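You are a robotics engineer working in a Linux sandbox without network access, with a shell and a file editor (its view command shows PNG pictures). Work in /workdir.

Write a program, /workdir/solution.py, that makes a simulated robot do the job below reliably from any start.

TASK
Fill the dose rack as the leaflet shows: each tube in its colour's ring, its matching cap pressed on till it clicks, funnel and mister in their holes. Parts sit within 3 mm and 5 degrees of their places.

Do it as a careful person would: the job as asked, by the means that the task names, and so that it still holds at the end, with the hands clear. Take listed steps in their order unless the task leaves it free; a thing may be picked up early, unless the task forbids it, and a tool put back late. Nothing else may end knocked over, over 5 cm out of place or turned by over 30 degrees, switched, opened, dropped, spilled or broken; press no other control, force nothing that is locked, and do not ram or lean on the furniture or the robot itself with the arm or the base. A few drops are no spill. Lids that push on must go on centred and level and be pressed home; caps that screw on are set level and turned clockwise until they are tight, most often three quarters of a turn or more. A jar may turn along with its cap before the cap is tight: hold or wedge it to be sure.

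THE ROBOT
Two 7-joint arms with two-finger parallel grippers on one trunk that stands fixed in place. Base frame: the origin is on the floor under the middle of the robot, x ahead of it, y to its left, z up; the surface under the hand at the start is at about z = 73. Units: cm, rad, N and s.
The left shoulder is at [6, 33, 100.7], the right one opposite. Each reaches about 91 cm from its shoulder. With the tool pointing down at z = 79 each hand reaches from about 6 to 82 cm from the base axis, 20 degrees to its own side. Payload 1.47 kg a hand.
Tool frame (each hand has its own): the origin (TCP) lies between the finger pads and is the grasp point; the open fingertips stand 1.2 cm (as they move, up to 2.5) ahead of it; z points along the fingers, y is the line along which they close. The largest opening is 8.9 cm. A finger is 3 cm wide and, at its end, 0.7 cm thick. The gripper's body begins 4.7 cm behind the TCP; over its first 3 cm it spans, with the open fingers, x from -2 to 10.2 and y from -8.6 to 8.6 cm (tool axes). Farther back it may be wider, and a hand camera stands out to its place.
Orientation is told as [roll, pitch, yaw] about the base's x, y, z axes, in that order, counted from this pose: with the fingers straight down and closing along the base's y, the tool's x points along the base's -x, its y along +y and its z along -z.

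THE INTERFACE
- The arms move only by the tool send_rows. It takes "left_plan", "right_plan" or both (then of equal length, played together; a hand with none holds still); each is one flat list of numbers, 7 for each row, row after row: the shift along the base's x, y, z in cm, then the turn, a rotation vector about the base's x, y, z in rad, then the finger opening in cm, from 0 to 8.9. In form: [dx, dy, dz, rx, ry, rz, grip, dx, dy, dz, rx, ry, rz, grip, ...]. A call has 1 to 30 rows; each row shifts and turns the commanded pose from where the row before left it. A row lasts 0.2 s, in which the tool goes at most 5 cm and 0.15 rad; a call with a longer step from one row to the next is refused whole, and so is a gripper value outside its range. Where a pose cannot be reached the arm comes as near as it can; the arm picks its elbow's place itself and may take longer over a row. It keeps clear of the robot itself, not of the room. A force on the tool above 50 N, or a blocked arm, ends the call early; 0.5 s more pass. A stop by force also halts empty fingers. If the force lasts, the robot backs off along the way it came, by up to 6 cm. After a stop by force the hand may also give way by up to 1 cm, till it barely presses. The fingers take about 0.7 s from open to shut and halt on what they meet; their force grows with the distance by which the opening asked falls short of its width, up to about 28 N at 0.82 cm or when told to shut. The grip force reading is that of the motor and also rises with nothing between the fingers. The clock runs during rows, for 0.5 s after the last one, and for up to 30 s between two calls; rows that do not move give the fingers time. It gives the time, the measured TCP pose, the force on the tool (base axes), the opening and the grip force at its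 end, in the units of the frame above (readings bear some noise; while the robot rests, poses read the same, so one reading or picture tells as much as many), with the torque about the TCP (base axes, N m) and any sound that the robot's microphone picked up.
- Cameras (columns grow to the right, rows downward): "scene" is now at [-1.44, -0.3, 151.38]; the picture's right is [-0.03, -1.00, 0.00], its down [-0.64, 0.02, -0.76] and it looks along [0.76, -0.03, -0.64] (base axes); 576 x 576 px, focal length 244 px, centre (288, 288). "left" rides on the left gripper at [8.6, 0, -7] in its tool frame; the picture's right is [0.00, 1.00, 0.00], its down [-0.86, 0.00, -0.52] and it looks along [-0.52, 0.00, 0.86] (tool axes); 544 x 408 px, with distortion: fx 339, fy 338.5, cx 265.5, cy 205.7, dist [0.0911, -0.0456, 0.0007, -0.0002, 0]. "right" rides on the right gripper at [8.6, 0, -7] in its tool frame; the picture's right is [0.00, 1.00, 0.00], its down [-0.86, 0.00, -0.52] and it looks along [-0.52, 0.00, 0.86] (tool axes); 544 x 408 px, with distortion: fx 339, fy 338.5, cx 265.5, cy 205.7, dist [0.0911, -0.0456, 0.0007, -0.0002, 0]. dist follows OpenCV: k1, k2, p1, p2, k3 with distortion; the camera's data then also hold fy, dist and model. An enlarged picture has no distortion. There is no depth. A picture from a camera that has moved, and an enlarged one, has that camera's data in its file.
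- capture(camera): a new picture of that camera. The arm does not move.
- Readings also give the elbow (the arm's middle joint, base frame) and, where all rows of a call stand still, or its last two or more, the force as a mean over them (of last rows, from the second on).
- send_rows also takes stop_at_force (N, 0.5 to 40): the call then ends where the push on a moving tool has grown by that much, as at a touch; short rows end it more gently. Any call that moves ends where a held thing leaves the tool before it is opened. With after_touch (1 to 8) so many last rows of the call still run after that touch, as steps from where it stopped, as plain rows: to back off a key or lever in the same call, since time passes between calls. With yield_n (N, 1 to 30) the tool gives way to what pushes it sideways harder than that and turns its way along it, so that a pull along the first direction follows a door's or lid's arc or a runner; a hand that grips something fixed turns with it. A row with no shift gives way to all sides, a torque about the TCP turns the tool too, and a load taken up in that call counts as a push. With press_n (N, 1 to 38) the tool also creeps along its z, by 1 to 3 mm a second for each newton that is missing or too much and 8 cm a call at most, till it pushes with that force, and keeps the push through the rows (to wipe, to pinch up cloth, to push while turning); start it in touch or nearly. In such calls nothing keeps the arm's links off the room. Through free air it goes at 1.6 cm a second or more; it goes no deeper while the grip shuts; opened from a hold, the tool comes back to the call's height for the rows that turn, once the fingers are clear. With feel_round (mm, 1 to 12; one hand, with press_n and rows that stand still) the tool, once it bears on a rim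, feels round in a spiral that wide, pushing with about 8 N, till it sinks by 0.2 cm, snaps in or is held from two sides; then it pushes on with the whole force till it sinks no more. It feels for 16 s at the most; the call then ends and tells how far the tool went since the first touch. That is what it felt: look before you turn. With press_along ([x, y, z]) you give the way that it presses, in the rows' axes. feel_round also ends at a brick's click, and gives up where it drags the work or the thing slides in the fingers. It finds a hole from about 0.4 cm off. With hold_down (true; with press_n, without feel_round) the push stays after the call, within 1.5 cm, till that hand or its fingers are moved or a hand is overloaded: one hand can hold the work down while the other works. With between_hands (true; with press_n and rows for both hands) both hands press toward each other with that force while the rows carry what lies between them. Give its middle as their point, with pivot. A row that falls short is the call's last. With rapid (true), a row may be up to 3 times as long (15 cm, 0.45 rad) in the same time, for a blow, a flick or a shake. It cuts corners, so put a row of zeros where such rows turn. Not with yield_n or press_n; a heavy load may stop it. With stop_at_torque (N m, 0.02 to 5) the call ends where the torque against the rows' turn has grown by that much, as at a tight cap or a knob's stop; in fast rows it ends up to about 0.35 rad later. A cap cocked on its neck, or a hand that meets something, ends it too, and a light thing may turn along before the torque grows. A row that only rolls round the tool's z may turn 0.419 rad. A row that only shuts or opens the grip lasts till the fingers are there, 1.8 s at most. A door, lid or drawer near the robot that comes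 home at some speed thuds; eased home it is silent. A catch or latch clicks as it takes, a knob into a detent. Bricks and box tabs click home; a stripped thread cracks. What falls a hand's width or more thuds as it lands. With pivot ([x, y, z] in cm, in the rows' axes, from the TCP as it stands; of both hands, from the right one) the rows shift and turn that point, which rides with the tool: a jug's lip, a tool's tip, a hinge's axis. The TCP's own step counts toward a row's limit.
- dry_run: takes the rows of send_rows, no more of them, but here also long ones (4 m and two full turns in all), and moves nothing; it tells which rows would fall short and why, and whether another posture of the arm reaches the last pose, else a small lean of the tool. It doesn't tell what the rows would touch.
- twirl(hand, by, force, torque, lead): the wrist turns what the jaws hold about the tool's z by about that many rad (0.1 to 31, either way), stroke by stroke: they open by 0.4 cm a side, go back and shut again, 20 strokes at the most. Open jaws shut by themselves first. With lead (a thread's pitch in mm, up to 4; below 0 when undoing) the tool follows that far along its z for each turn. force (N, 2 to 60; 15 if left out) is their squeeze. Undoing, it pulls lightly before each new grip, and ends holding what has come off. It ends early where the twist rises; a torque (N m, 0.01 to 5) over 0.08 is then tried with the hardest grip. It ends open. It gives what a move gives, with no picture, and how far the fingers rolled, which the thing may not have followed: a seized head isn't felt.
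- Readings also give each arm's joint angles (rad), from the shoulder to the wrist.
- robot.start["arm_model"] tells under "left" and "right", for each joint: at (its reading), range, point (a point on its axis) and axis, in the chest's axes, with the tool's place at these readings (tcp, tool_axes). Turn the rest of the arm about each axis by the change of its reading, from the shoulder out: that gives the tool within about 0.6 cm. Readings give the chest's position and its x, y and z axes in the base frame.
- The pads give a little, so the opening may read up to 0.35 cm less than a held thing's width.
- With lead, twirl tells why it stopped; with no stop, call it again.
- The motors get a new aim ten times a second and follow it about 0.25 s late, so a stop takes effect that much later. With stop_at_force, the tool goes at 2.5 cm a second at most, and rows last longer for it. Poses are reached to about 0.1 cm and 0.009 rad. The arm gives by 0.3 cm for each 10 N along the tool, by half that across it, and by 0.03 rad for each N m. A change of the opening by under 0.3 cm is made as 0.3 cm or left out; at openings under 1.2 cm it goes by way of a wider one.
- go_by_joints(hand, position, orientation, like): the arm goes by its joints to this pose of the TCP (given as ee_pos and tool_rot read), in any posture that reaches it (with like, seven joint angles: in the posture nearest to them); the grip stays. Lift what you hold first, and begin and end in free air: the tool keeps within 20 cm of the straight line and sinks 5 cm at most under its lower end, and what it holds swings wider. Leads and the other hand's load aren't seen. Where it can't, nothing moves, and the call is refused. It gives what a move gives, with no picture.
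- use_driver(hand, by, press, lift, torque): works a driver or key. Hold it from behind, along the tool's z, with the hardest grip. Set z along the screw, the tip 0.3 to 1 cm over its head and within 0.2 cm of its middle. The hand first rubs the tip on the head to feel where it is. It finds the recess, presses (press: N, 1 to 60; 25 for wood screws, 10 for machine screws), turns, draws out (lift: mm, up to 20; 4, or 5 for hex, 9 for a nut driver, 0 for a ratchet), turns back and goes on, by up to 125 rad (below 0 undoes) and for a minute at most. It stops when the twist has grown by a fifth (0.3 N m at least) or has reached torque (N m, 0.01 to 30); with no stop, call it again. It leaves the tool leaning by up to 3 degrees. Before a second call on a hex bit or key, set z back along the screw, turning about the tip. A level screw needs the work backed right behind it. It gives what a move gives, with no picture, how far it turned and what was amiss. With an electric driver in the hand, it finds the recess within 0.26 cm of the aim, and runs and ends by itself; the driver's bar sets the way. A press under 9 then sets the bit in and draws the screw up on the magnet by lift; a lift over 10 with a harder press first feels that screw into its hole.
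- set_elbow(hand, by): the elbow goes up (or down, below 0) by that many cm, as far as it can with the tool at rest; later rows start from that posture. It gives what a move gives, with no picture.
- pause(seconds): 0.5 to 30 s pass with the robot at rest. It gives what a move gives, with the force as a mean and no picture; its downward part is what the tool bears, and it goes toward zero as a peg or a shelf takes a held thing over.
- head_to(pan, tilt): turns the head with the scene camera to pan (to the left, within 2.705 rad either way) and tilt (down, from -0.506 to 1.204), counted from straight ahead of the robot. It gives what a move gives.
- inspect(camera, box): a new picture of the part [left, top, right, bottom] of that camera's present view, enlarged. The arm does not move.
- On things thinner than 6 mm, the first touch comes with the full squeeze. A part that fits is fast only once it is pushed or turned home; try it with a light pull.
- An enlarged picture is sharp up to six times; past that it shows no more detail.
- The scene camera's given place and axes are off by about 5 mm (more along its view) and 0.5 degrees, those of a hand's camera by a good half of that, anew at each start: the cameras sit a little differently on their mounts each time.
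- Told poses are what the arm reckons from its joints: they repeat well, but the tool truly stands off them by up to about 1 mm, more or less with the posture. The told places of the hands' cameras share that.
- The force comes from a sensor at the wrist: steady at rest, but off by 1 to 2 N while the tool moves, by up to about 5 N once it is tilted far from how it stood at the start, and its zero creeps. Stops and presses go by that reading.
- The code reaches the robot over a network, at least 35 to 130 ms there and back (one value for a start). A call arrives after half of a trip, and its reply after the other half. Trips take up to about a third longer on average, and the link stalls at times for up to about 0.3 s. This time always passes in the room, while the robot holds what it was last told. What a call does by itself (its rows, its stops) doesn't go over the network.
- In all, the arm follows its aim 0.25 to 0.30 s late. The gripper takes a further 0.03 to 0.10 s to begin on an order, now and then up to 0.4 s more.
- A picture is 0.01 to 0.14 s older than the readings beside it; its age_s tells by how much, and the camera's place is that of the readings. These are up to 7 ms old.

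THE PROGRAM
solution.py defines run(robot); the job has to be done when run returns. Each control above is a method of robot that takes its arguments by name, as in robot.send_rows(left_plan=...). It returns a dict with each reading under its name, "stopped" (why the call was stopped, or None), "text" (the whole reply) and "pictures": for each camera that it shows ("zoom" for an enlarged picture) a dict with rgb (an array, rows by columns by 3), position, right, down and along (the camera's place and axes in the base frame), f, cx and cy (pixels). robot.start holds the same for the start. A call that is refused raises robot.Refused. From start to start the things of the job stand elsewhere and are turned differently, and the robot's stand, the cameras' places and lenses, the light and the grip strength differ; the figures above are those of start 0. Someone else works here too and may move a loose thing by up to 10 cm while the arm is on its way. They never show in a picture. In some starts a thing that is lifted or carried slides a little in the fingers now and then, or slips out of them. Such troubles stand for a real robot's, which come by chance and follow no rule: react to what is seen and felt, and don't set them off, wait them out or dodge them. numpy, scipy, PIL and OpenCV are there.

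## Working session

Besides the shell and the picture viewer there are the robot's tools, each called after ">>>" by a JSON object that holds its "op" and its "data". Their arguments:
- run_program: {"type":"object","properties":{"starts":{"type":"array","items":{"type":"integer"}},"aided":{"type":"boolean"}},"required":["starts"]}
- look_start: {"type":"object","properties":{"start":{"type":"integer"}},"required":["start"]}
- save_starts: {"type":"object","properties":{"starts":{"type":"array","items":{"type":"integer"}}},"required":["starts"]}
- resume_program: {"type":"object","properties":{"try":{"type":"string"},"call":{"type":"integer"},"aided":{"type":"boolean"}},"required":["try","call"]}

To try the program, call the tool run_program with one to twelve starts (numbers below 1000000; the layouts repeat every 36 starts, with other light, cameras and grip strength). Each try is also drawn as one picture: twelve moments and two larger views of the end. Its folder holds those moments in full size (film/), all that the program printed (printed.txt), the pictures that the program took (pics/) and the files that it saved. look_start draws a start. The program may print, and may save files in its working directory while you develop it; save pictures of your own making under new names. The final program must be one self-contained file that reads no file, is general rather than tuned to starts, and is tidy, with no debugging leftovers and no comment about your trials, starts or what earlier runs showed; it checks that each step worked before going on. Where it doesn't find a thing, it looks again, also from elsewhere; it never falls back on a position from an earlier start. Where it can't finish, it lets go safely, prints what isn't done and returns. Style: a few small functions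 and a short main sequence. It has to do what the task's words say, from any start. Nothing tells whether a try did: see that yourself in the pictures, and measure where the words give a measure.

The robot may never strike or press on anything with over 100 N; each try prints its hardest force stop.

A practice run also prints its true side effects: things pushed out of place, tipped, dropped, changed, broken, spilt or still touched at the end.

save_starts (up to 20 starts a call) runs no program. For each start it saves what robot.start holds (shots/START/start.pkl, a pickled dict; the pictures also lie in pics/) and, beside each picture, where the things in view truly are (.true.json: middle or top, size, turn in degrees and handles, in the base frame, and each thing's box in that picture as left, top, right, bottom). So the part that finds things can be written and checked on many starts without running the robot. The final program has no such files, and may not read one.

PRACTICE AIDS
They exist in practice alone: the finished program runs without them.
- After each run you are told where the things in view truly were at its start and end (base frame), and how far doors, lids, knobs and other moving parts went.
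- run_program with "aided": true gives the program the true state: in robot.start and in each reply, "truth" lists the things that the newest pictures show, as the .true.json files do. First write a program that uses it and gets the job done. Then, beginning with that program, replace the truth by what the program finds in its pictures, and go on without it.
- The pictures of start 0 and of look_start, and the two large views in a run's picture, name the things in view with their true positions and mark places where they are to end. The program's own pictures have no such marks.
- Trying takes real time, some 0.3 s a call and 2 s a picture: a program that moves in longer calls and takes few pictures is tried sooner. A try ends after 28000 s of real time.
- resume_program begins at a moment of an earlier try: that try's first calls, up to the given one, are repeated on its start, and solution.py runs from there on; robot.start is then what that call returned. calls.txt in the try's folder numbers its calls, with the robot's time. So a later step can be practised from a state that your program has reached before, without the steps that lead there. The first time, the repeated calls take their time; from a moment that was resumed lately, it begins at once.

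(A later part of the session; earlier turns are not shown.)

```bash
cd /workdir && wc -l src/* && cat src/00_head* src/10_geometry* src/20_shapes*
```

```text
   62 src/00_head.py
   74 src/10_geometry.py
  168 src/20_shapes.py
  223 src/30_vision.py
   57 src/35_parts.py
  180 src/40_arms.py
   75 src/45_cameras.py
  219 src/50_bench.py
  213 src/60_plan.py
   89 src/70_cell.py
  188 src/80_trips.py
 1548 total
"""Fills the dose rack in the leaflet's order: tubes, caps, mister and funnel.

Things are found by fitting their outlines to pictures. Each trip of a hand is planned from a
fresh survey. A part that no grip can take straight to its place is set down and gripped anew.
Lengths are in cm, angles in rad, forces in N; poses are 4 x 4 matrices in the base frame.
"""
import re
from contextlib import suppress
from copy import copy
from dataclasses import dataclass, field, replace

import cv2
import numpy as np
from scipy.optimize import least_squares
from scipy.spatial import cKDTree
from scipy.spatial.transform import Rotation

UP = np.array([0., 0, 1])
TABLE, MAT_THICKNESS = 73., 1.
OVER_LOOSE, OVER_ALL = 83.5, 87.

FINGERS_DOWN = np.diag([-1., 1, -1])
SHOULDER = np.array([6, 33, 100.7])
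PARK, PARK_JOINTS = np.array([32., 54, 102]), np.array([-.67, -.5, 0, 2.35, 0, 1.28])
WIDE, MOST_LEAN = 8.9, .98
GRASP_PLAY, RELEASE_PLAY = 1.3, .8
MOST_TRIPS = 10

# Each search: where the hands look, ahead of the mat's middle and to their side, and the matches it accepts.
SEARCHES = [([(3, 24)], (.55, .4)), ([(-25, 18), (-3, 50), (12, 28), (0, 4)], (.45, .28))]
HAND_CAMERA = np.array([8.6, 0, -7])
HAND_SIGHT = np.array([-.518, 0, .855])
MOUNT_SPREAD = {"scene": [.5, .5, 1, .009, .009, .009], "left": [.3, .3, .3, .005, .005, .005],
                "right": [.3, .3, .3, .005, .005, .005], "rack": [9, 9, 9, 1, 1, 1]}
ARM_WOBBLE = .05

BACK_ROW = ("white", "orange", "purple", "green")
FRONT_ROW = ("pink", "blue", "yellow", "red")
STEPS = [[f"{colour} {kind}" for colour in row]
         for row in (BACK_ROW, FRONT_ROW) for kind in ("tube", "cap")] + [["mister"], ["funnel"]]

# The rack's frame lies in the middle of its top face, with x toward the back row.
RACK_HEIGHT, HOLE_DEPTH = 3.5, 2.2
RINGS = {colour: (x, -5.5 + 5.7 * i)
         for x, row in ((3, BACK_ROW), (-3, FRONT_ROW)) for i, colour in enumerate(row)}
PLAIN_HOLES = {"mister": (-3.2, -11.6, 1.19), "funnel": (2.8, -11.6, 1.44)}

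# Hue, its tolerance, least and most saturation, least and most brightness (the table has 1).
PAINTS = {
    "red": (3, 7, .5, 1, .5, 9), "orange": (23, 4, .56, 1, .85, 9),
    "yellow": (46, 5, .56, 1, .6, 9), "green": (116, 20, .33, 1, .35, 9),
    "blue": (224, 12, .35, 1, .4, 9), "purple": (278, 16, .33, 1, .35, 9),
    "pink": (346, 10, .26, .52, .65, 9), "white": (0, 180, 0, .2, .95, 9),
    "amber": (22, 5, .4, 1, .35, 1.3), "black": (0, 180, 0, .45, 0, .6),
    "beans": (0, 180, 0, 1, 0, .55), "plug": (0, 180, 0, 1, 0, .55), "glass": (0, 180, 0, 1, 0, 9),
    "metal": (0, 180, 0, .3, .3, 9),
    "mirror": (0, 180, 0, .5, .3, 9), "walnut": (19, 5, .42, .75, .4, 1.1),
    "mat": (33, 4, .33, .55, .6, 9), "paper": (0, 180, 0, .2, 1.25, 9),
}
GLOW = (1.11, 1, .86)


# ---------------------------------------------------------------- geometry

def unit(v):
    return v / np.maximum(np.linalg.norm(v, axis=-1, keepdims=True), 1e-9)


def turn(rotvec):
    rotvec = np.array(rotvec, float)
    return Rotation.from_rotvec(rotvec.reshape(-1, 3)).as_matrix().reshape(rotvec.shape + (3,))


def wrap(angle):
    return (angle + np.pi) % (2 * np.pi) - np.pi


def frame(position=(0, 0, 0), rotation=np.eye(3)):
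    """One pose or an array of poses."""
    position = np.asarray(position)
    pose = np.zeros(np.broadcast_shapes(position.shape[:-1], rotation.shape[:-2]) + (4, 4))
    pose[..., :3, :3], pose[..., :3, 3], pose[..., 3, 3] = rotation, position, 1
    return pose


def spins(count):
    """Evenly spaced turns about z."""
    return frame(rotation=turn(np.outer(np.arange(count) * 2 * np.pi / count, UP)))


def rotate(pose, vectors):
    return np.asarray(vectors) @ np.swapaxes(pose[..., :3, :3], -1, -2)


def apply(pose, points):
    return rotate(pose, points) + (pose[..., None, :3, 3] if pose.ndim > 2 else pose[:3, 3])


def shifted(pose, by):
    return frame(pose[..., :3, 3] + by, pose[..., :3, :3])


def nudged(pose, twist, pivot):
    """The pose shifted by twist[:3] and turned about the pivot by twist[3:]."""
    motion = frame(pivot + twist[..., :3], turn(twist[..., 3:]))
    return motion @ shifted(pose, -pivot)


def angle_between(a, b):
    return np.arccos(np.clip(np.sum(a * b, axis=-1), -1, 1))


def swing(a, b):
    """The rotation vector of the smallest turn from direction a to b."""
    return unit(np.cross(a, b)) * angle_between(a, b)[..., None]


def grid(*ticks):
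    return np.stack(np.meshgrid(*ticks, indexing="ij"), -1).reshape(-1, len(ticks)).astype(float)


def steps(low, high, step):
    return np.linspace(low, high, int(np.ceil(abs(high - low) / step - 1e-9)) + 1)


def box_points(xs, ys, zs, step):
    """Points on the faces of a box."""
    points = grid(*(steps(*span, step) for span in (xs, ys, zs)))
    return points[((points == points.min(0)) | (points == points.max(0))).any(1)]


def circle(radius, z, count):
    a = (np.arange(count) + .5) * 2 * np.pi / count
    return np.column_stack([radius * np.cos(a), radius * np.sin(a), np.full(count, float(z))])


# ---------------------------------------------------------------- shapes
# A shape offers its edges and its painted skin as seen from an eye. Edges run anticlockwise
# round their paint. Both come as points with weights and paints, for many poses at once.

class Lathe:
    """A solid of revolution about z. Profile rows: radius, height, paint up to the next row.

    A clear rim may stand above the profile. Beans and plugs show no edges.
    """

    def __init__(self, *profile, rim=0):
        self.r, self.z = np.array([row[:2] for row in profile], float).T
        paints = [row[2] for row in profile[:-1]]
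        self.normals = unit(np.column_stack([np.diff(self.z), -np.diff(self.r)]))
        self.middle = UP * max(self.z.max(), rim) / 2
        self.hull = np.vstack([circle(*self.at(band, share), int(self.at(band, share)[0] * 12) + 1)
                               for band in range(len(paints))
                               for share in np.linspace(0, 1, int(self.length(band) * 2) + 2)])
        self.hull[self.hull[:, 2] > self.z.max() - .01, 2] = 2 * self.middle[2]
        edges, skin = [], []
        for band, paint in enumerate(paints):
            if paint is not None:
                skin += self.skin_rows(band, paint)
            if paint not in (None, "beans", "plug"):
                edges += self.edge_rows(band, paints)
        self.edge_table, self.skin_table = np.array(edges), np.array(skin)

    def at(self, band, share):
        return [v[band] + share * (v[band + 1] - v[band]) for v in (self.r, self.z)]

    def length(self, band):
        return np.hypot(np.diff(self.r)[band], np.diff(self.z)[band])

    def contains(self, points):
        """Whether points lie well inside."""
        outer = np.argmax(self.z) + 1
        x, y, z = np.moveaxis(points, -1, 0)
        radius = np.interp(z, self.z[:outer], self.r[:outer], 0, 0)
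        return (np.hypot(x, y) < radius - .4) & (abs(z - self.middle[2]) < self.middle[2] - .4)

    def skin_rows(self, band, paint):
        """Rows of band, radius, height, azimuth, how squarely it has to be seen, and paint."""
        count = int(self.length(band) * self.at(band, .5)[0] * 16) + 1
        least = {"beans": .45, "glass": .92}.get(paint, .2)
        return [[band, *self.at(band, (i + .5) / count), i * 2.4, least, *PAINTS[paint]] for i in range(count)]

    def edge_rows(self, band, paints):
        """Rows of band, radius, height, azimuth (none on a flank), sense, twin band and paint."""
        rows, paint = [], paints[band]
        for end, sense in ((0, 1), (1, -1)):
            radius, height = self.at(band, end)
            twin = band - sense
            twin = twin if 0 <= twin < len(paints) and paints[twin] == paint != "metal" else -1
            count = int(radius * 20)
            rows += [[band, radius, height, (i + .5) * 2 * np.pi / count, sense, twin] for i in range(count)]
            count = int(self.length(band) * 3) if self.normals[band, 0] > 0 else 0
            rows += [[band, *self.at(band, (i + .5) / count), np.nan, sense, -1] for i in range(count)]
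        return [[*row, *PAINTS[paint]] for row in rows]

    def facing(self, poses, eye):
        """The poses spun so that the eye is on their x side, and its x and z there."""
        x, y, z = np.einsum("nji,nj->in", poses[:, :3, :3], eye - poses[:, :3, 3])
        spun = poses @ frame(rotation=turn(np.outer(np.arctan2(y, x), UP)))
        return spun, np.hypot(x, y)[:, None], z[:, None]

    def exposed(self, points, band, x, z):
        """Whether no other part of the solid lies between these points and the eye."""
        px, py, pz = np.moveaxis(points, -1, 0)

        def gap(t):
            return np.hypot(px + t * (x - px), py * (1 - t))

        top = np.argmax(self.z)
        t = (py ** 2 - px * (x - px)) / ((x - px) ** 2 + py ** 2 + 1e-9)
        free = (t < 0) | (gap(t) > np.interp(pz + t * (z - pz), self.z[:top + 1], self.r[:top + 1], 0, 0) - .03)
        for radius, height in zip(self.r[1:top + 1], self.z[1:top + 1]):
            t = (height - pz) / (z - pz + 1e-9)
            free &= (t < 1e-4) | (t > 1) | (gap(t) > radius - .03)
        through_mouth = (t > -1e-4) & (gap(t) < self.r[top + 1] + .01)
        return np.where(band > top, through_mouth, free)

    def edges(self, poses, eye, stride=1):
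        table = self.edge_table[::stride]
        band, twin = table[:, [0, 5]].T.astype(int)
        radius, height, azimuth, sense = table[:, 1:5].T
        poses, x, z = self.facing(poses, eye)
        radial, axial = self.normals.T
        gain, need = radial * x, radial * self.r[:-1] - axial * (z - self.z[:-1])
        flank, horizon = np.isnan(azimuth), (need / (gain + 1e-9))[:, band]
        azimuth = np.where(flank, sense * np.arccos(np.clip(horizon, -1, 1)), azimuth)
        cos, sin = np.cos(azimuth), np.sin(azimuth)
        faces, twin_faces = (gain[:, i] * cos > need[:, i] for i in (band, twin))
        points = np.stack([radius * cos, radius * sin, height + 0 * cos], -1)
        shown = np.where(flank, abs(horizon) < 1, faces & ~(twin_faces & (twin >= 0)))
        radial, axial = self.normals[band].T
        along = np.where(flank[:, None], np.stack([-axial * cos, -axial * sin, radial + 0 * cos], -1),
                         np.stack([-sin, cos, 0 * cos], -1)) * sense[:, None]
        return apply(poses, points), rotate(poses, along), shown & self.exposed(points, band, x, z), table[:, 6:]

    def skin(self, poses, eye, stride=1):
        table = self.skin_table[::stride]
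        band, (radius, height, azimuth, least) = table[:, 0].astype(int), table[:, 1:5].T
        radial, axial = self.normals[band].T
        poses, x, z = self.facing(poses, eye)
        local = np.column_stack([radius * np.cos(azimuth), radius * np.sin(azimuth), height])
        normals = rotate(poses, np.column_stack([radial * np.cos(azimuth), radial * np.sin(azimuth), axial]))
        points = apply(poses, local)
        weights = np.maximum(np.sum(normals * unit(eye - points), -1) - least, 0) / (1 - least)
        return points, weights * self.exposed(local, band, x, z), table[:, 5:]


class Board:
    """A slab below the plane z = 0, with a painted face that may have rings and holes."""

    def __init__(self, size, paint, rings=(), holes=()):
        x, y, thickness = size[0] / 2, size[1] / 2, size[2]
        self.half, self.middle = np.array([x, y]), np.zeros(3)
        self.hull = box_points((-x, x), (-y, y), (-thickness, 0), .6)
        corners = np.array([[x, -y, 0], [x, y, 0], [-x, y, 0], [-x, -y, 0], [x, -y, 0]])
        edges = [[*point, *unit(b - a), *PAINTS[paint]] for a, b in zip(corners, corners[1:])
                 for point in np.linspace(a, b, 26)[1:-1]]
        face = grid(np.linspace(-x, x, 11)[1:-1], np.linspace(-y, y, 11)[1:-1], [0])
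        skin = []
        for *centre, radius in holes:
            edges += self.round_edge(centre, radius, -1, paint)
            face = face[np.linalg.norm(face[:, :2] - centre, axis=1) > radius + .7]
        for colour, centre in rings:
            edges += self.round_edge(centre, 1.89, -1, colour) + self.round_edge(centre, 2.33, 1, colour)
            skin += [[*point, *PAINTS[colour]] for point in circle(2.1, 0, 11) + [*centre, 0]]
            face = face[np.linalg.norm(face[:, :2] - centre, axis=1) > 2.6]
        self.edge_table = np.array(edges)
        self.skin_table = np.array(skin + [[*point, *PAINTS[paint]] for point in face])

    @staticmethod
    def round_edge(centre, radius, sense, paint):
        return [[*(radius * way + [*centre, 0]), *(sense * np.cross(UP, way)), *PAINTS[paint]]
                for way in circle(1, 0, 23)]

    def edges(self, poses, eye, stride=1):
        table = self.edge_table[::stride]
        shown = np.ones((len(poses), len(table)), bool)
        return apply(poses, table[:, :3]), rotate(poses, table[:, 3:6]), shown, table[:, 6:]

    def skin(self, poses, eye, stride=1):
        table = self.skin_table[::stride]
        return apply(poses, table[:, :3]), np.ones((len(poses), len(table))), table[:, 3:]


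def tube_shape(colour):
    return Lathe((0, 0, None), (1.8, 0, None), (1.8, .8, "beans"), (1.8, 4.3, colour),
                 (1.8, 8.1, "glass"), (0, 8.1), rim=8.4)


def cap_shape(colour):
    return Lathe((0, 0, "plug"), (1.57, 0, None), (1.57, .72, colour), (1.94, .72, colour),
                 (1.94, 1.92, colour), (1.82, 2.03, colour), (.44, 2.03, "black"), (0, 2.03))


FUNNEL = Lathe((0, 0, None), (1.1, 0, "metal"), (1.35, 0, "mirror"), (1.35, 2.55, "mirror"), (2.8, 4.6, "metal"),
               (2.8, 5.67, "metal"), (2.56, 5.67, None), (2.56, 4.6, "metal"), (1.1, 2.55, None), (0, 2.55))
MISTER = Lathe((0, 0, "amber"), (1.08, 0, "amber"), (1.08, 5, "amber"), (.8, 5.15, "black"),
               (.8, 6.35, "black"), (.59, 6.35, "black"), (.59, 7.52, "black"), (0, 7.52))
RACK = Board((12.4, 30, RACK_HEIGHT), "walnut", RINGS.items(), PLAIN_HOLES.values())
MAT = Board((32.4, 84, MAT_THICKNESS), "mat")
MAT_STUDS = np.vstack([circle(r, 1.3, 24) + [.5, y, 0] for r in (1, 2) for y in (-37.5, 37.5)])
LEAFLET = Board((29.7, 42, .6), "paper")
```

```bash
cd /workdir && cat src/60_plan* src/50_bench*; cat /tmp/g.py
```

```text
# ---------------------------------------------------------------- planning

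class Space:
    """Height maps of the bench, widened by ever larger margins."""
    CELL, CORNER, MARGINS = .25, np.array([-10, -100]), (.25, .6, 1.2)

    def __init__(self, bench, *without):
        x, y = np.meshgrid(np.arange(520), np.arange(800), indexing="ij", sparse=True)
        x, y = x * self.CELL + self.CORNER[0], y * self.CELL + self.CORNER[1]
        places = np.stack(np.broadcast_arrays(x, y, TABLE), -1)
        ground = TABLE + MAT_THICKNESS * (margin_within(MAT, bench.mat, places) > -.3)
        things = np.where((x > 100) | (y < -84), 130, np.where(abs(y) > 70, TABLE + 6, 0)).astype(np.float32)
        points = np.vstack([*bench.clouds(*without), apply(bench.mat, MAT_STUDS)])
        np.maximum.at(things, self.cells(points), points[:, 2])
        self.maps = []
        for margin in self.MARGINS:
            disc = cv2.getStructuringElement(cv2.MORPH_ELLIPSE, (int(margin / self.CELL) * 2 + 3,) * 2)
            self.maps.append(np.maximum(cv2.dilate(things, disc) + .7 * margin, ground + .15 + .1 * margin))

    def cells(self, points):
        cells = np.clip(((points[..., :2] - self.CORNER) / self.CELL + .5).astype(int), 0, [519, 799])
        return cells[..., 0], cells[..., 1]

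    def room(self, arm, poses, points):
        """How many of the margins the tool's points and the wrist keep at each pose."""
        wrist, forearm = (v[:, None] for v in arm.posture(poses)[:2])
        belly = np.vstack([circle(3.5, -4.5, 6), circle(5.5, -1, 6)])
        points = np.hstack([apply(poses, points), *(wrist - back * forearm + belly for back in (0, 7, 14))])
        cells = self.cells(points)
        return sum((points[..., 2] > heights[cells]).all(1) for heights in self.maps)


def grips_of(part):
    """Tool poses in a part's frame that hold it well between the pads, and what speaks against each."""
    radius, low, high = part.band
    tip = fingertip(2 * radius)
    pitches = np.radians([0, *np.outer([10, 20, 30, 40, 50, 65, 75, 90, 105, 115, 130, 140, 150], [1, -1]).ravel(), 180])
    pitch, height, bite = grid(pitches, steps(low - 1.3, high + 1.3, .8), [-.3, .2, .8, 1.5]).T
    rotation = turn(np.outer(pitch, [0, 1, 0])) @ FINGERS_DOWN
    grips = frame(np.outer(height, UP) + rotation[..., 2] * (bite - tip)[:, None], rotation)
    inverse = np.linalg.inv(grips)
    x, _, z = np.moveaxis(apply(inverse, np.outer(np.arange(low + .05, high, .1), UP)), -1, 0)
    contact = .1 * np.sum((abs(x) < 1.4) & (z < tip - .1) & (z > tip - 4), 1)
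    depth = -apply(inverse, part.shape.hull)[..., 2].min(1)
    good = (contact > .75) & (depth < 3.5)
    cost = 1.5 * (1 - np.minimum(contact / min(high - low, 2.4), 1)) + .25 * np.maximum(depth, 0)
    return grips[good], cost[good]


def aimed(pose, grip, like):
    """The tool's pose for a grip on a part at a pose, spun about the part's axis to be most like another."""
    tools = pose @ spins(720) @ grip
    return tools[np.argmax(np.sum(tools[:, :3, :3] * like[:3, :3], (1, 2)))]


def holds(space, arm, part, pose, grips, play):
    """For each grip on a part at a pose: the least cost of any spin, and the tool's pose for it."""
    tools = pose @ spins(48) @ grips[:, None]
    slant = abs(tools[..., 2, 1])
    costs = arm.strain(tools) + arm.strain(shifted(tools, 8 * UP)) / 2 + 15 * slant ** 2
    costs[(slant > .42) | (costs > costs.min(1, keepdims=True) + 9)] = np.inf
    within = np.isfinite(costs)
    points = gripper_points(2 * part.band[0] + play, fingertip(2 * part.band[0]))
    if within.any():
        rooms = np.concatenate([space.room(arm, some, points) for some in chunks(tools[within])])
        costs[within] += np.array([np.inf, 2.5, .7, 0])[rooms]
    best = np.arange(len(grips)), np.argmin(costs, 1)
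    return costs[best], tools[best]


def viewpoints(space, arm, target, distance, count):
    """Tool poses that aim the hand's camera down at a point, from different sides."""
    leans = grid(steps(-.6, .6, .2), steps(-.6, .6, .2), [0])
    tools = tool_frame(np.zeros(3), leans[:, None], np.arange(24) * np.pi / 12).reshape(-1, 4, 4)
    tools = shifted(tools, target - rotate(tools, [HAND_CAMERA + distance * HAND_SIGHT])[:, 0])
    sights = rotate(tools, [HAND_SIGHT])[:, 0]
    costs = 3 * arm.strain(tools) + 3 * angle_between(sights, -UP) ** 2
    points = gripper_points(WIDE, fingertip(WIDE))
    costs[(space.room(arm, tools, points) < 3) | (apply(tools, points)[..., 2].min(1) < OVER_ALL)] = np.inf
    for _ in range(count):
        best = np.argmin(costs)
        if costs[best] < np.inf:
            yield tools[best]
        costs += (2 * np.exp(-(angle_between(sights, sights[best]) / .5) ** 2)
                  + 2 * np.exp(-(angle_between(tools[:, :3, 1], tools[best, :3, 1]) / 1.2) ** 2))


def spare_spot(bench, part):
    """The roomiest flat place in front of both arms."""
    spots = grid(np.arange(32, 60, 1.5), np.arange(-30, 31, 1.5), [TABLE])
    others = np.vstack([cloud[::5] for cloud in bench.clouds(part)])
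    room = cKDTree(others[:, :2]).query(spots[:, :2])[0]
    flat = abs(margin_within(MAT, bench.mat, spots)) > 5.5
    worth = np.minimum(room, 15) - .12 * abs(spots[:, 1]) - .15 * abs(spots[:, 0] - 41) - 99 * ~flat
    spot = spots[np.argmax(worth)]
    return np.array([*spot[:2], bench.level(spot)])


@dataclass
class Trip:
    cost: float
    arm: Arm
    part: Part
    grip: np.ndarray        # the tool in the part's frame
    take: np.ndarray        # the tool when it grips
    leave: np.ndarray       # the tool when it lets go
    stop: np.ndarray        # the part then; None if that is its place in the rack


class Planner:
    """Finds the trips that bring one part to its place: straight, or by way of a spare spot."""

    def __init__(self, bench, arms, part, without=()):
        self.bench, self.arms, self.part = bench, arms, part
        self.space = Space(bench, part, *without)
        self.grips, self.grip_costs = grips_of(part)

    def takes(self):
        """For each arm that can get at the part: its grips, their costs and the tool's poses."""
        result = []
        for arm in self.arms:
            costs, tools = holds(self.space, arm, self.part, self.part.pose, self.grips, GRASP_PLAY)
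            for failed in self.part.failures:
                costs += 2 * (np.sum(tools[:, :3, :3] * failed[:3, :3], (1, 2)) > 2.9)
            good = np.isfinite(costs)
            if good.any():
                result.append((arm, self.grips[good], (costs + self.grip_costs)[good], tools[good]))
        return result

    def leaves(self, arm, stop, grips):
        if stop is not None:
            return holds(self.space, arm, self.part, stop, grips, GRASP_PLAY)
        costs, tools = holds(self.space, arm, self.part, self.bench.seat(self.part), grips, RELEASE_PLAY)
        camera = apply(grips, [HAND_CAMERA])[:, 0]
        blind = np.maximum(1 - np.hypot(camera[:, 0], camera[:, 1]) / 6.5, 0)
        askew = angle_between(grips[:, :3, 2], -UP) ** 2 * (12 if self.part.is_cap else 1)
        return costs + 14 * blind + askew, tools

    def stops(self):
        """The rack and the spare poses, each with the cost of the trips still needed from there."""
        spot = spare_spot(self.bench, self.part)
        stops = [None] + [shifted(rest, spot) for tilt in self.part.tilts for rest in self.part.rests(tilt, 12)]
        costs = np.array([np.concatenate([self.leaves(arm, stop, self.grips)[0] + self.grip_costs / 2
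                                          for arm in self.arms]) for stop in stops])
        legs = np.min(costs[:, None] + costs, -1) + 2.5
        remaining = np.r_[0, np.full(len(stops) - 1, np.inf)]
        for _ in range(3):
            remaining = np.minimum(remaining, np.min(legs + remaining, 1))
        return list(zip(stops, np.minimum(remaining, 99)))

    def trips(self, takes, stops):
        """The first trips, cheapest first."""
        trips = []
        for arm, grips, costs, tools in takes:
            for stop, rest in stops:
                more, leaves = self.leaves(arm, stop, grips)
                trips += [Trip(cost, arm, self.part, *poses, stop)
                          for cost, *poses in zip(costs + more + rest, grips, tools, leaves) if cost < np.inf]
        return sorted(trips, key=lambda trip: trip.cost)

    def best(self, takes=None):
        takes = takes or self.takes()
        trips = self.trips(takes, [(None, 0)])
        if takes and (not trips or trips[0].cost > 5):
            trips = self.trips(takes, self.stops())
        return first_workable(trip for trip in trips if trip.cost < 99)

    def aside(self):
        takes = self.takes()
        return first_workable(self.trips(takes, self.stops()[1:])) if takes else None


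def first_workable(trips):
    """The first trip whose poses the robot itself finds within reach."""
    refused = []
    for trip in trips:
        turns = np.array([trip.take, trip.leave])[:, :3, :3]
        if len(refused) < 12 and not any(arm is trip.arm and np.allclose(turns, other, atol=.1)
                                         for arm, other in refused):
            lifted = shifted(np.array([trip.take, trip.leave]), 8 * UP)
            if trip.arm.can_follow([lifted[0], trip.take, *lifted, trip.leave]):
                return trip
            refused.append((trip.arm, turns))
    return None


def clearing_trip(bench, arms, part):
    """A trip that takes a loose thing out of the way to a part."""
    loose = [other for other in bench.known() if other is not part and not other.placed and other.trips < MOST_TRIPS]
    loose.sort(key=lambda other: np.linalg.norm(other.centre - part.centre))
    for group in [[other] for other in loose[:5]] + [loose[:count] for count in (2, 3, 4, 6, 18)]:
        if Planner(bench, arms, part, group).best():
            trip = next(filter(None, (Planner(bench, arms, other).aside() for other in group)), None)
            if trip:
                return trip
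    return None


def next_trip(bench, arms):
    """The listed order holds unless a later part of the same step is much easier to get."""
    for parts in bench.pending():
        trips = []
        for part in sorted(parts, key=lambda part: margin_within(RACK, bench.rack, part.centre) < 0):
            trips += filter(None, [Planner(bench, arms, part).best()])
            if trips and trips[-1].cost < 9:
                break
        trip = min(trips, key=lambda trip: trip.cost, default=None)
        trip = trip or next(filter(None, (clearing_trip(bench, arms, part) for part in parts)), None)
        if trip:
            return trip
    return None


# ---------------------------------------------------------------- the bench

def painted_pixels(view, paint, pitch):
    pixels = grid(*(np.arange(4, size - 4, pitch) for size in view.size))
    return pixels[likeness(view.sample(pixels), PAINTS[paint]) > .6]


def on_table(points):
    return (points[:, 0] > 15) & (points[:, 0] < 98) & (abs(points[:, 1]) < 72)


def margin_within(board, pose, points):
    return np.min(board.half - abs(apply(np.linalg.inv(pose), points)[..., :2]), -1)


def distance(shape, a, b):
    """The most by which a point of a shape's axis differs between two poses."""
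    ends = [[0, 0, 0], 2 * shape.middle]
    return np.linalg.norm(apply(a, ends) - apply(b, ends), axis=-1).max(-1)


def find_board(view, shape, paint, z, yaws, spread):
    """Seeks a board round the middle of its paint, which other things of that colour may draw aside."""
    points = view.on_level(painted_pixels(view, paint, 6), z)
    points = points[on_table(points)]
    if not len(points):
        return None, 0
    spots = np.median(points, 0) + grid(*(steps(-r, r, 1) for r in 6 + shape.half / 3), [0])
    poses = frame(spots[:, None], turn(np.outer(yaws, UP))).reshape(-1, 4, 4)
    return best_fit([view], shape, promising(view, shape, poses, 20), spread)


class Bench:
    """What is known of the things on the table."""

    def __init__(self):
        self.parts = all_parts()
        self.rack = self.mat = self.leaflet = None

    def known(self):
        return [part for part in self.parts.values() if part.pose is not None]

    def left_over(self):
        return [part for part in self.parts.values() if not part.placed]

    def clouds(self, *without):
        fixed = [apply(pose, shape.hull) for pose, shape in ((self.rack, RACK), (self.leaflet, LEAFLET))
                 if pose is not None and shape not in without]
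        return fixed + [part.cloud for part in self.known() if part not in without]

    def level(self, points):
        ground = TABLE + MAT_THICKNESS * (margin_within(MAT, self.mat, points) > 0)
        return np.where(margin_within(RACK, self.rack, points) > 0, self.rack[2, 3], ground)

    def open_ground(self, points):
        """Whether points lie over the table and not in or behind the leaflet."""
        _, across, ahead = apply(np.linalg.inv(self.leaflet), points).T
        return on_table(points) & ((abs(across) > LEAFLET.half[1]) | (ahead > 2))

    def set_rack(self, pose):
        self.rack = pose
        for part in self.parts.values():
            if part.placed:
                part.pose = self.seat(part)

    def clear_of_leaflet(self, points):
        along, across, ahead = np.moveaxis(apply(np.linalg.inv(self.leaflet), points), -1, 0)
        return ((abs(across) > LEAFLET.half[1] + 3) | (along > LEAFLET.half[0] + 3) | (ahead > 2)).all()

    def sidestep(self, points):
        """A shift that draws a thing out from under the leaflet's edge, if it lies there."""
        _, across, ahead = apply(np.linalg.inv(self.leaflet), points).T
        caught = ((abs(across) < LEAFLET.half[1] + 1) & (ahead < 0)).any()
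        return caught * (UP + np.sign(across.mean()) * self.leaflet[:3, 1])

    def pending(self):
        """For each of the leaflet's steps, the parts that can be worked on now."""
        for step in STEPS:
            parts = [self.parts[name] for name in step]
            yield [part for part in parts if part.pose is not None and not part.placed and part.trips < MOST_TRIPS
                   and (self.tube_of(part) is None or self.tube_of(part).placed)]

    def tube_of(self, part):
        return self.parts[part.name.replace("cap", "tube")] if part.is_cap else None

    def seat(self, part):
        return self.rack @ part.slot

    def forget(self, parts):
        for part in parts:
            part.pose, part.placed, part.searches = None, False, 0

    def rack_in(self, view, doubt):
        """The rack's pose by one picture, within about so many cm of where it was, and how well it agrees."""
        view.screen(self.clouds(RACK) + view.fingers)
        ticks = steps(-doubt, doubt, 1) if doubt >= 1 else [0]
        poses = fit([view], RACK, shifted(self.rack, grid(ticks, ticks, [0])),
                    doubt * np.array([1, 1, .5, .02, .02, .05]))
        shares = agreement(view, RACK, poses)
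        return poses[np.argmax(shares)], shares.max()

    def find_rack(self, view):
        view.screen([])
        pose, match = find_board(view, RACK, "walnut", TABLE + MAT_THICKNESS + RACK_HEIGHT,
                                 np.arange(72) * np.pi / 36, [2, 2, .3, .03, .03, .2])
        if match > .1:
            self.set_rack(pose)
        return match > .1 and self.track_rack(view, 1)

    def track_rack(self, view, doubt):
        pose, share = self.rack_in(view, doubt)
        if share > .55 and np.linalg.norm(apply(pose, RACK.hull) - apply(self.rack, RACK.hull), axis=1).max() > .4:
            self.set_rack(pose)
        return share > .55

    def find_mat(self, view):
        view.screen([])
        self.mat, match = find_board(view, MAT, "mat", TABLE + MAT_THICKNESS, steps(-.12, .12, .03),
                                     [2, 2, .01, 1e-4, 1e-4, .05])
        return match > .2

    def find_leaflet(self, view):
        """Finds the leaflet, which leans back behind the mat, in a picture rid of its print and shading."""
        view.screen(self.clouds(LEAFLET))
        plain = copy(view)
        plain.rgb = np.minimum(cv2.morphologyEx(view.rgb, cv2.MORPH_CLOSE, np.ones((5, 5))), 1.4)
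        leaning = self.mat @ frame([27, 0, 12.2], turn([0, -np.pi / 3, 0]))
        poses = shifted(leaning, grid(steps(-4, 5, .5), steps(-20, 20, .5), [0]))
        self.leaflet = best_fit([plain], LEAFLET, promising(plain, LEAFLET, poses, 30), [2, 2, .01, .001, .001, .1])[0]

    def guesses(self, view, part):
        """Likely poses of a part anywhere in a picture, however it may rest."""
        scale = view.f / (view.eye[2] - TABLE) * .7
        pixels = painted_pixels(view, part.paint, .6 * scale)
        if part.paint in ("white", "metal"):
            pixels = pixels[view.stands_out(pixels, scale)]
        if part.paint == "metal":
            pixels = pixels[self.open_ground(view.on_level(pixels, TABLE)) & view.sees(pixels, 999)]
        for tilt in part.tilts:
            rests = part.rests(tilt, 16)
            marks = apply(rests, [part.mark * UP])
            spots = view.on_level(pixels, marks[0, 0, 2] + self.rack[2, 3])
            for _ in range(2):
                spots = view.on_level(pixels, marks[0, 0, 2] + np.maximum(self.level(spots), self.mat[2, 3]))
            spots = view.on_level(pixels, marks[0, 0, 2] + self.level(spots))
            spots = spots[self.open_ground(spots) & view.sees(*view.project(spots))]
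            on_rack = margin_within(RACK, self.rack, spots) > -1.5
            for some, keep in ((spots[~on_rack], 6), (spots[on_rack], 3)):
                yield promising(view, part.shape, shifted(rests[:, None], some - marks).reshape(-1, 4, 4), keep)

    def settled(self, part, pose):
        """The nearest pose in which a part rests flat on the ground."""
        axis, centre = pose[:3, 2], apply(pose, part.shape.middle)
        tilt = min(part.tilts, key=lambda tilt: abs(tilt - angle_between(axis, UP)))
        spot = frame([*centre[:2], self.level(centre)], turn(np.arctan2(axis[1], axis[0]) * UP))
        return spot @ part.rests(tilt, 1)[0]

    def clashes(self, part, poses):
        """Whether the part would be inside another one at these poses."""
        clouds = apply(poses, part.shape.hull[::3])
        inside = sum(other.shape.contains(apply(np.linalg.inv(other.pose), clouds))
                     for other in self.known() if other is not part) + np.zeros(clouds.shape[:2])
        return inside.mean(1) > .03

    def refit(self, views, part, poses):
        """The best fit near these poses: flat on the ground, unless the pictures say otherwise."""
        poses = fit(views, part.shape, poses, part.unrest)
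        matches = score(views, part.shape, poses)[0] * ~self.clashes(part, poses)
        loose, loose_match = poses[np.argmax(matches)], matches.max()
        flat, match = best_fit(views, part.shape, self.settled(part, loose)[None], [.7, .7, .03, .003, .003, .1])
        cloud = apply(flat, part.shape.hull)
        possible = np.mean(self.level(cloud) > cloud[:, 2] + .3) < .02 and not self.clashes(part, flat[None])[0]
        return (flat, match) if possible and match > .87 * loose_match else (loose, loose_match)

    def find_part(self, views, part):
        """The pose that best explains the pictures, on the table or fallen into its own place."""
        for view in views:
            view.screen(self.clouds(part) + view.fingers)
        poses = np.vstack([poses for view in views for poses in self.guesses(view, part)])
        loose = self.refit(views, part, poses) if len(poses) else (None, 0)
        seated = best_fit(views, part.shape, self.seat(part)[None], [.05, .05, .05, .005, .005, .005])
        return seated if seated[1] > .9 * loose[1] else loose

    def find_parts(self, views, parts, thresholds):
        """Finds the plainest first, so that it is known what hides the rest."""
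        for least in thresholds:
            for part in parts:
                if part.pose is None:
                    pose, match = self.find_part(views, part)
                    if match > least:
                        part.pose = pose
                        part.placed = not part.is_cap and distance(part.shape, pose, self.seat(part)) < .3
        for part in parts:
            part.searches += part.pose is None

    def confirm(self, view, part):
        """Measures a part by a close view; False if it or something near it is not where it was."""
        view.screen(self.clouds(part) + view.fingers)
        poses = shifted(part.pose, grid([-.7, 0, .7], [-.7, 0, .7], [0]))
        pose, match = self.refit([view], part, poses)
        if match > .2:
            part.pose = pose
        gone = self.gone(view) if match > .2 else [part]
        self.forget(gone)
        return not gone

    def gone(self, view):
        """The parts that a picture should show where they were, and does not."""
        result = []
        for part in self.known():
            if not (part.placed and part.is_cap) and view.inside(view.project(part.centre)[0]):
                view.screen(self.clouds(part) + view.fingers)
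                pose = fit([view], part.shape, part.pose[None], np.multiply(part.unrest, .4), reaches=(.5, .2, .1))
                match, sight = score([view], part.shape, pose)
                if sight[0] > .6 and (match[0] < .08 or distance(part.shape, pose[0], part.pose) > 1.2):
                    result.append(part)
        return result


exec(open('/workdir/dev/rep.py').read())
Arm.can_follow=lambda s,g:True
for nm,n,name in(('013_start25',203,'blue tube'),('013_start20',424,'mister'),('013_start5',91,'purple tube')):
    R=Run(nm); n=max(k for k in R.snap if k<=n and R.snap[k]['camera']=='scene'); m=min(k for k in R.snap if k>n and R.snap[k]['trip'] and R.snap[k]['trip'][0]==name); b=R.bench(m); b.find_leaflet(R.view(n)); arms=[R.arm(n,s) for s in('left','right')]
    P=Planner(b,arms,b.parts[name]); t=P.best(); print(nm,pp(b.parts[name].pose),apply(b.leaflet,[[-14.85,-21,0],[-14.85,21,0]]).ravel(),b.sidestep(P.part.cloud))
    if t: print(t.cost,t.take[:3].round(2))
```

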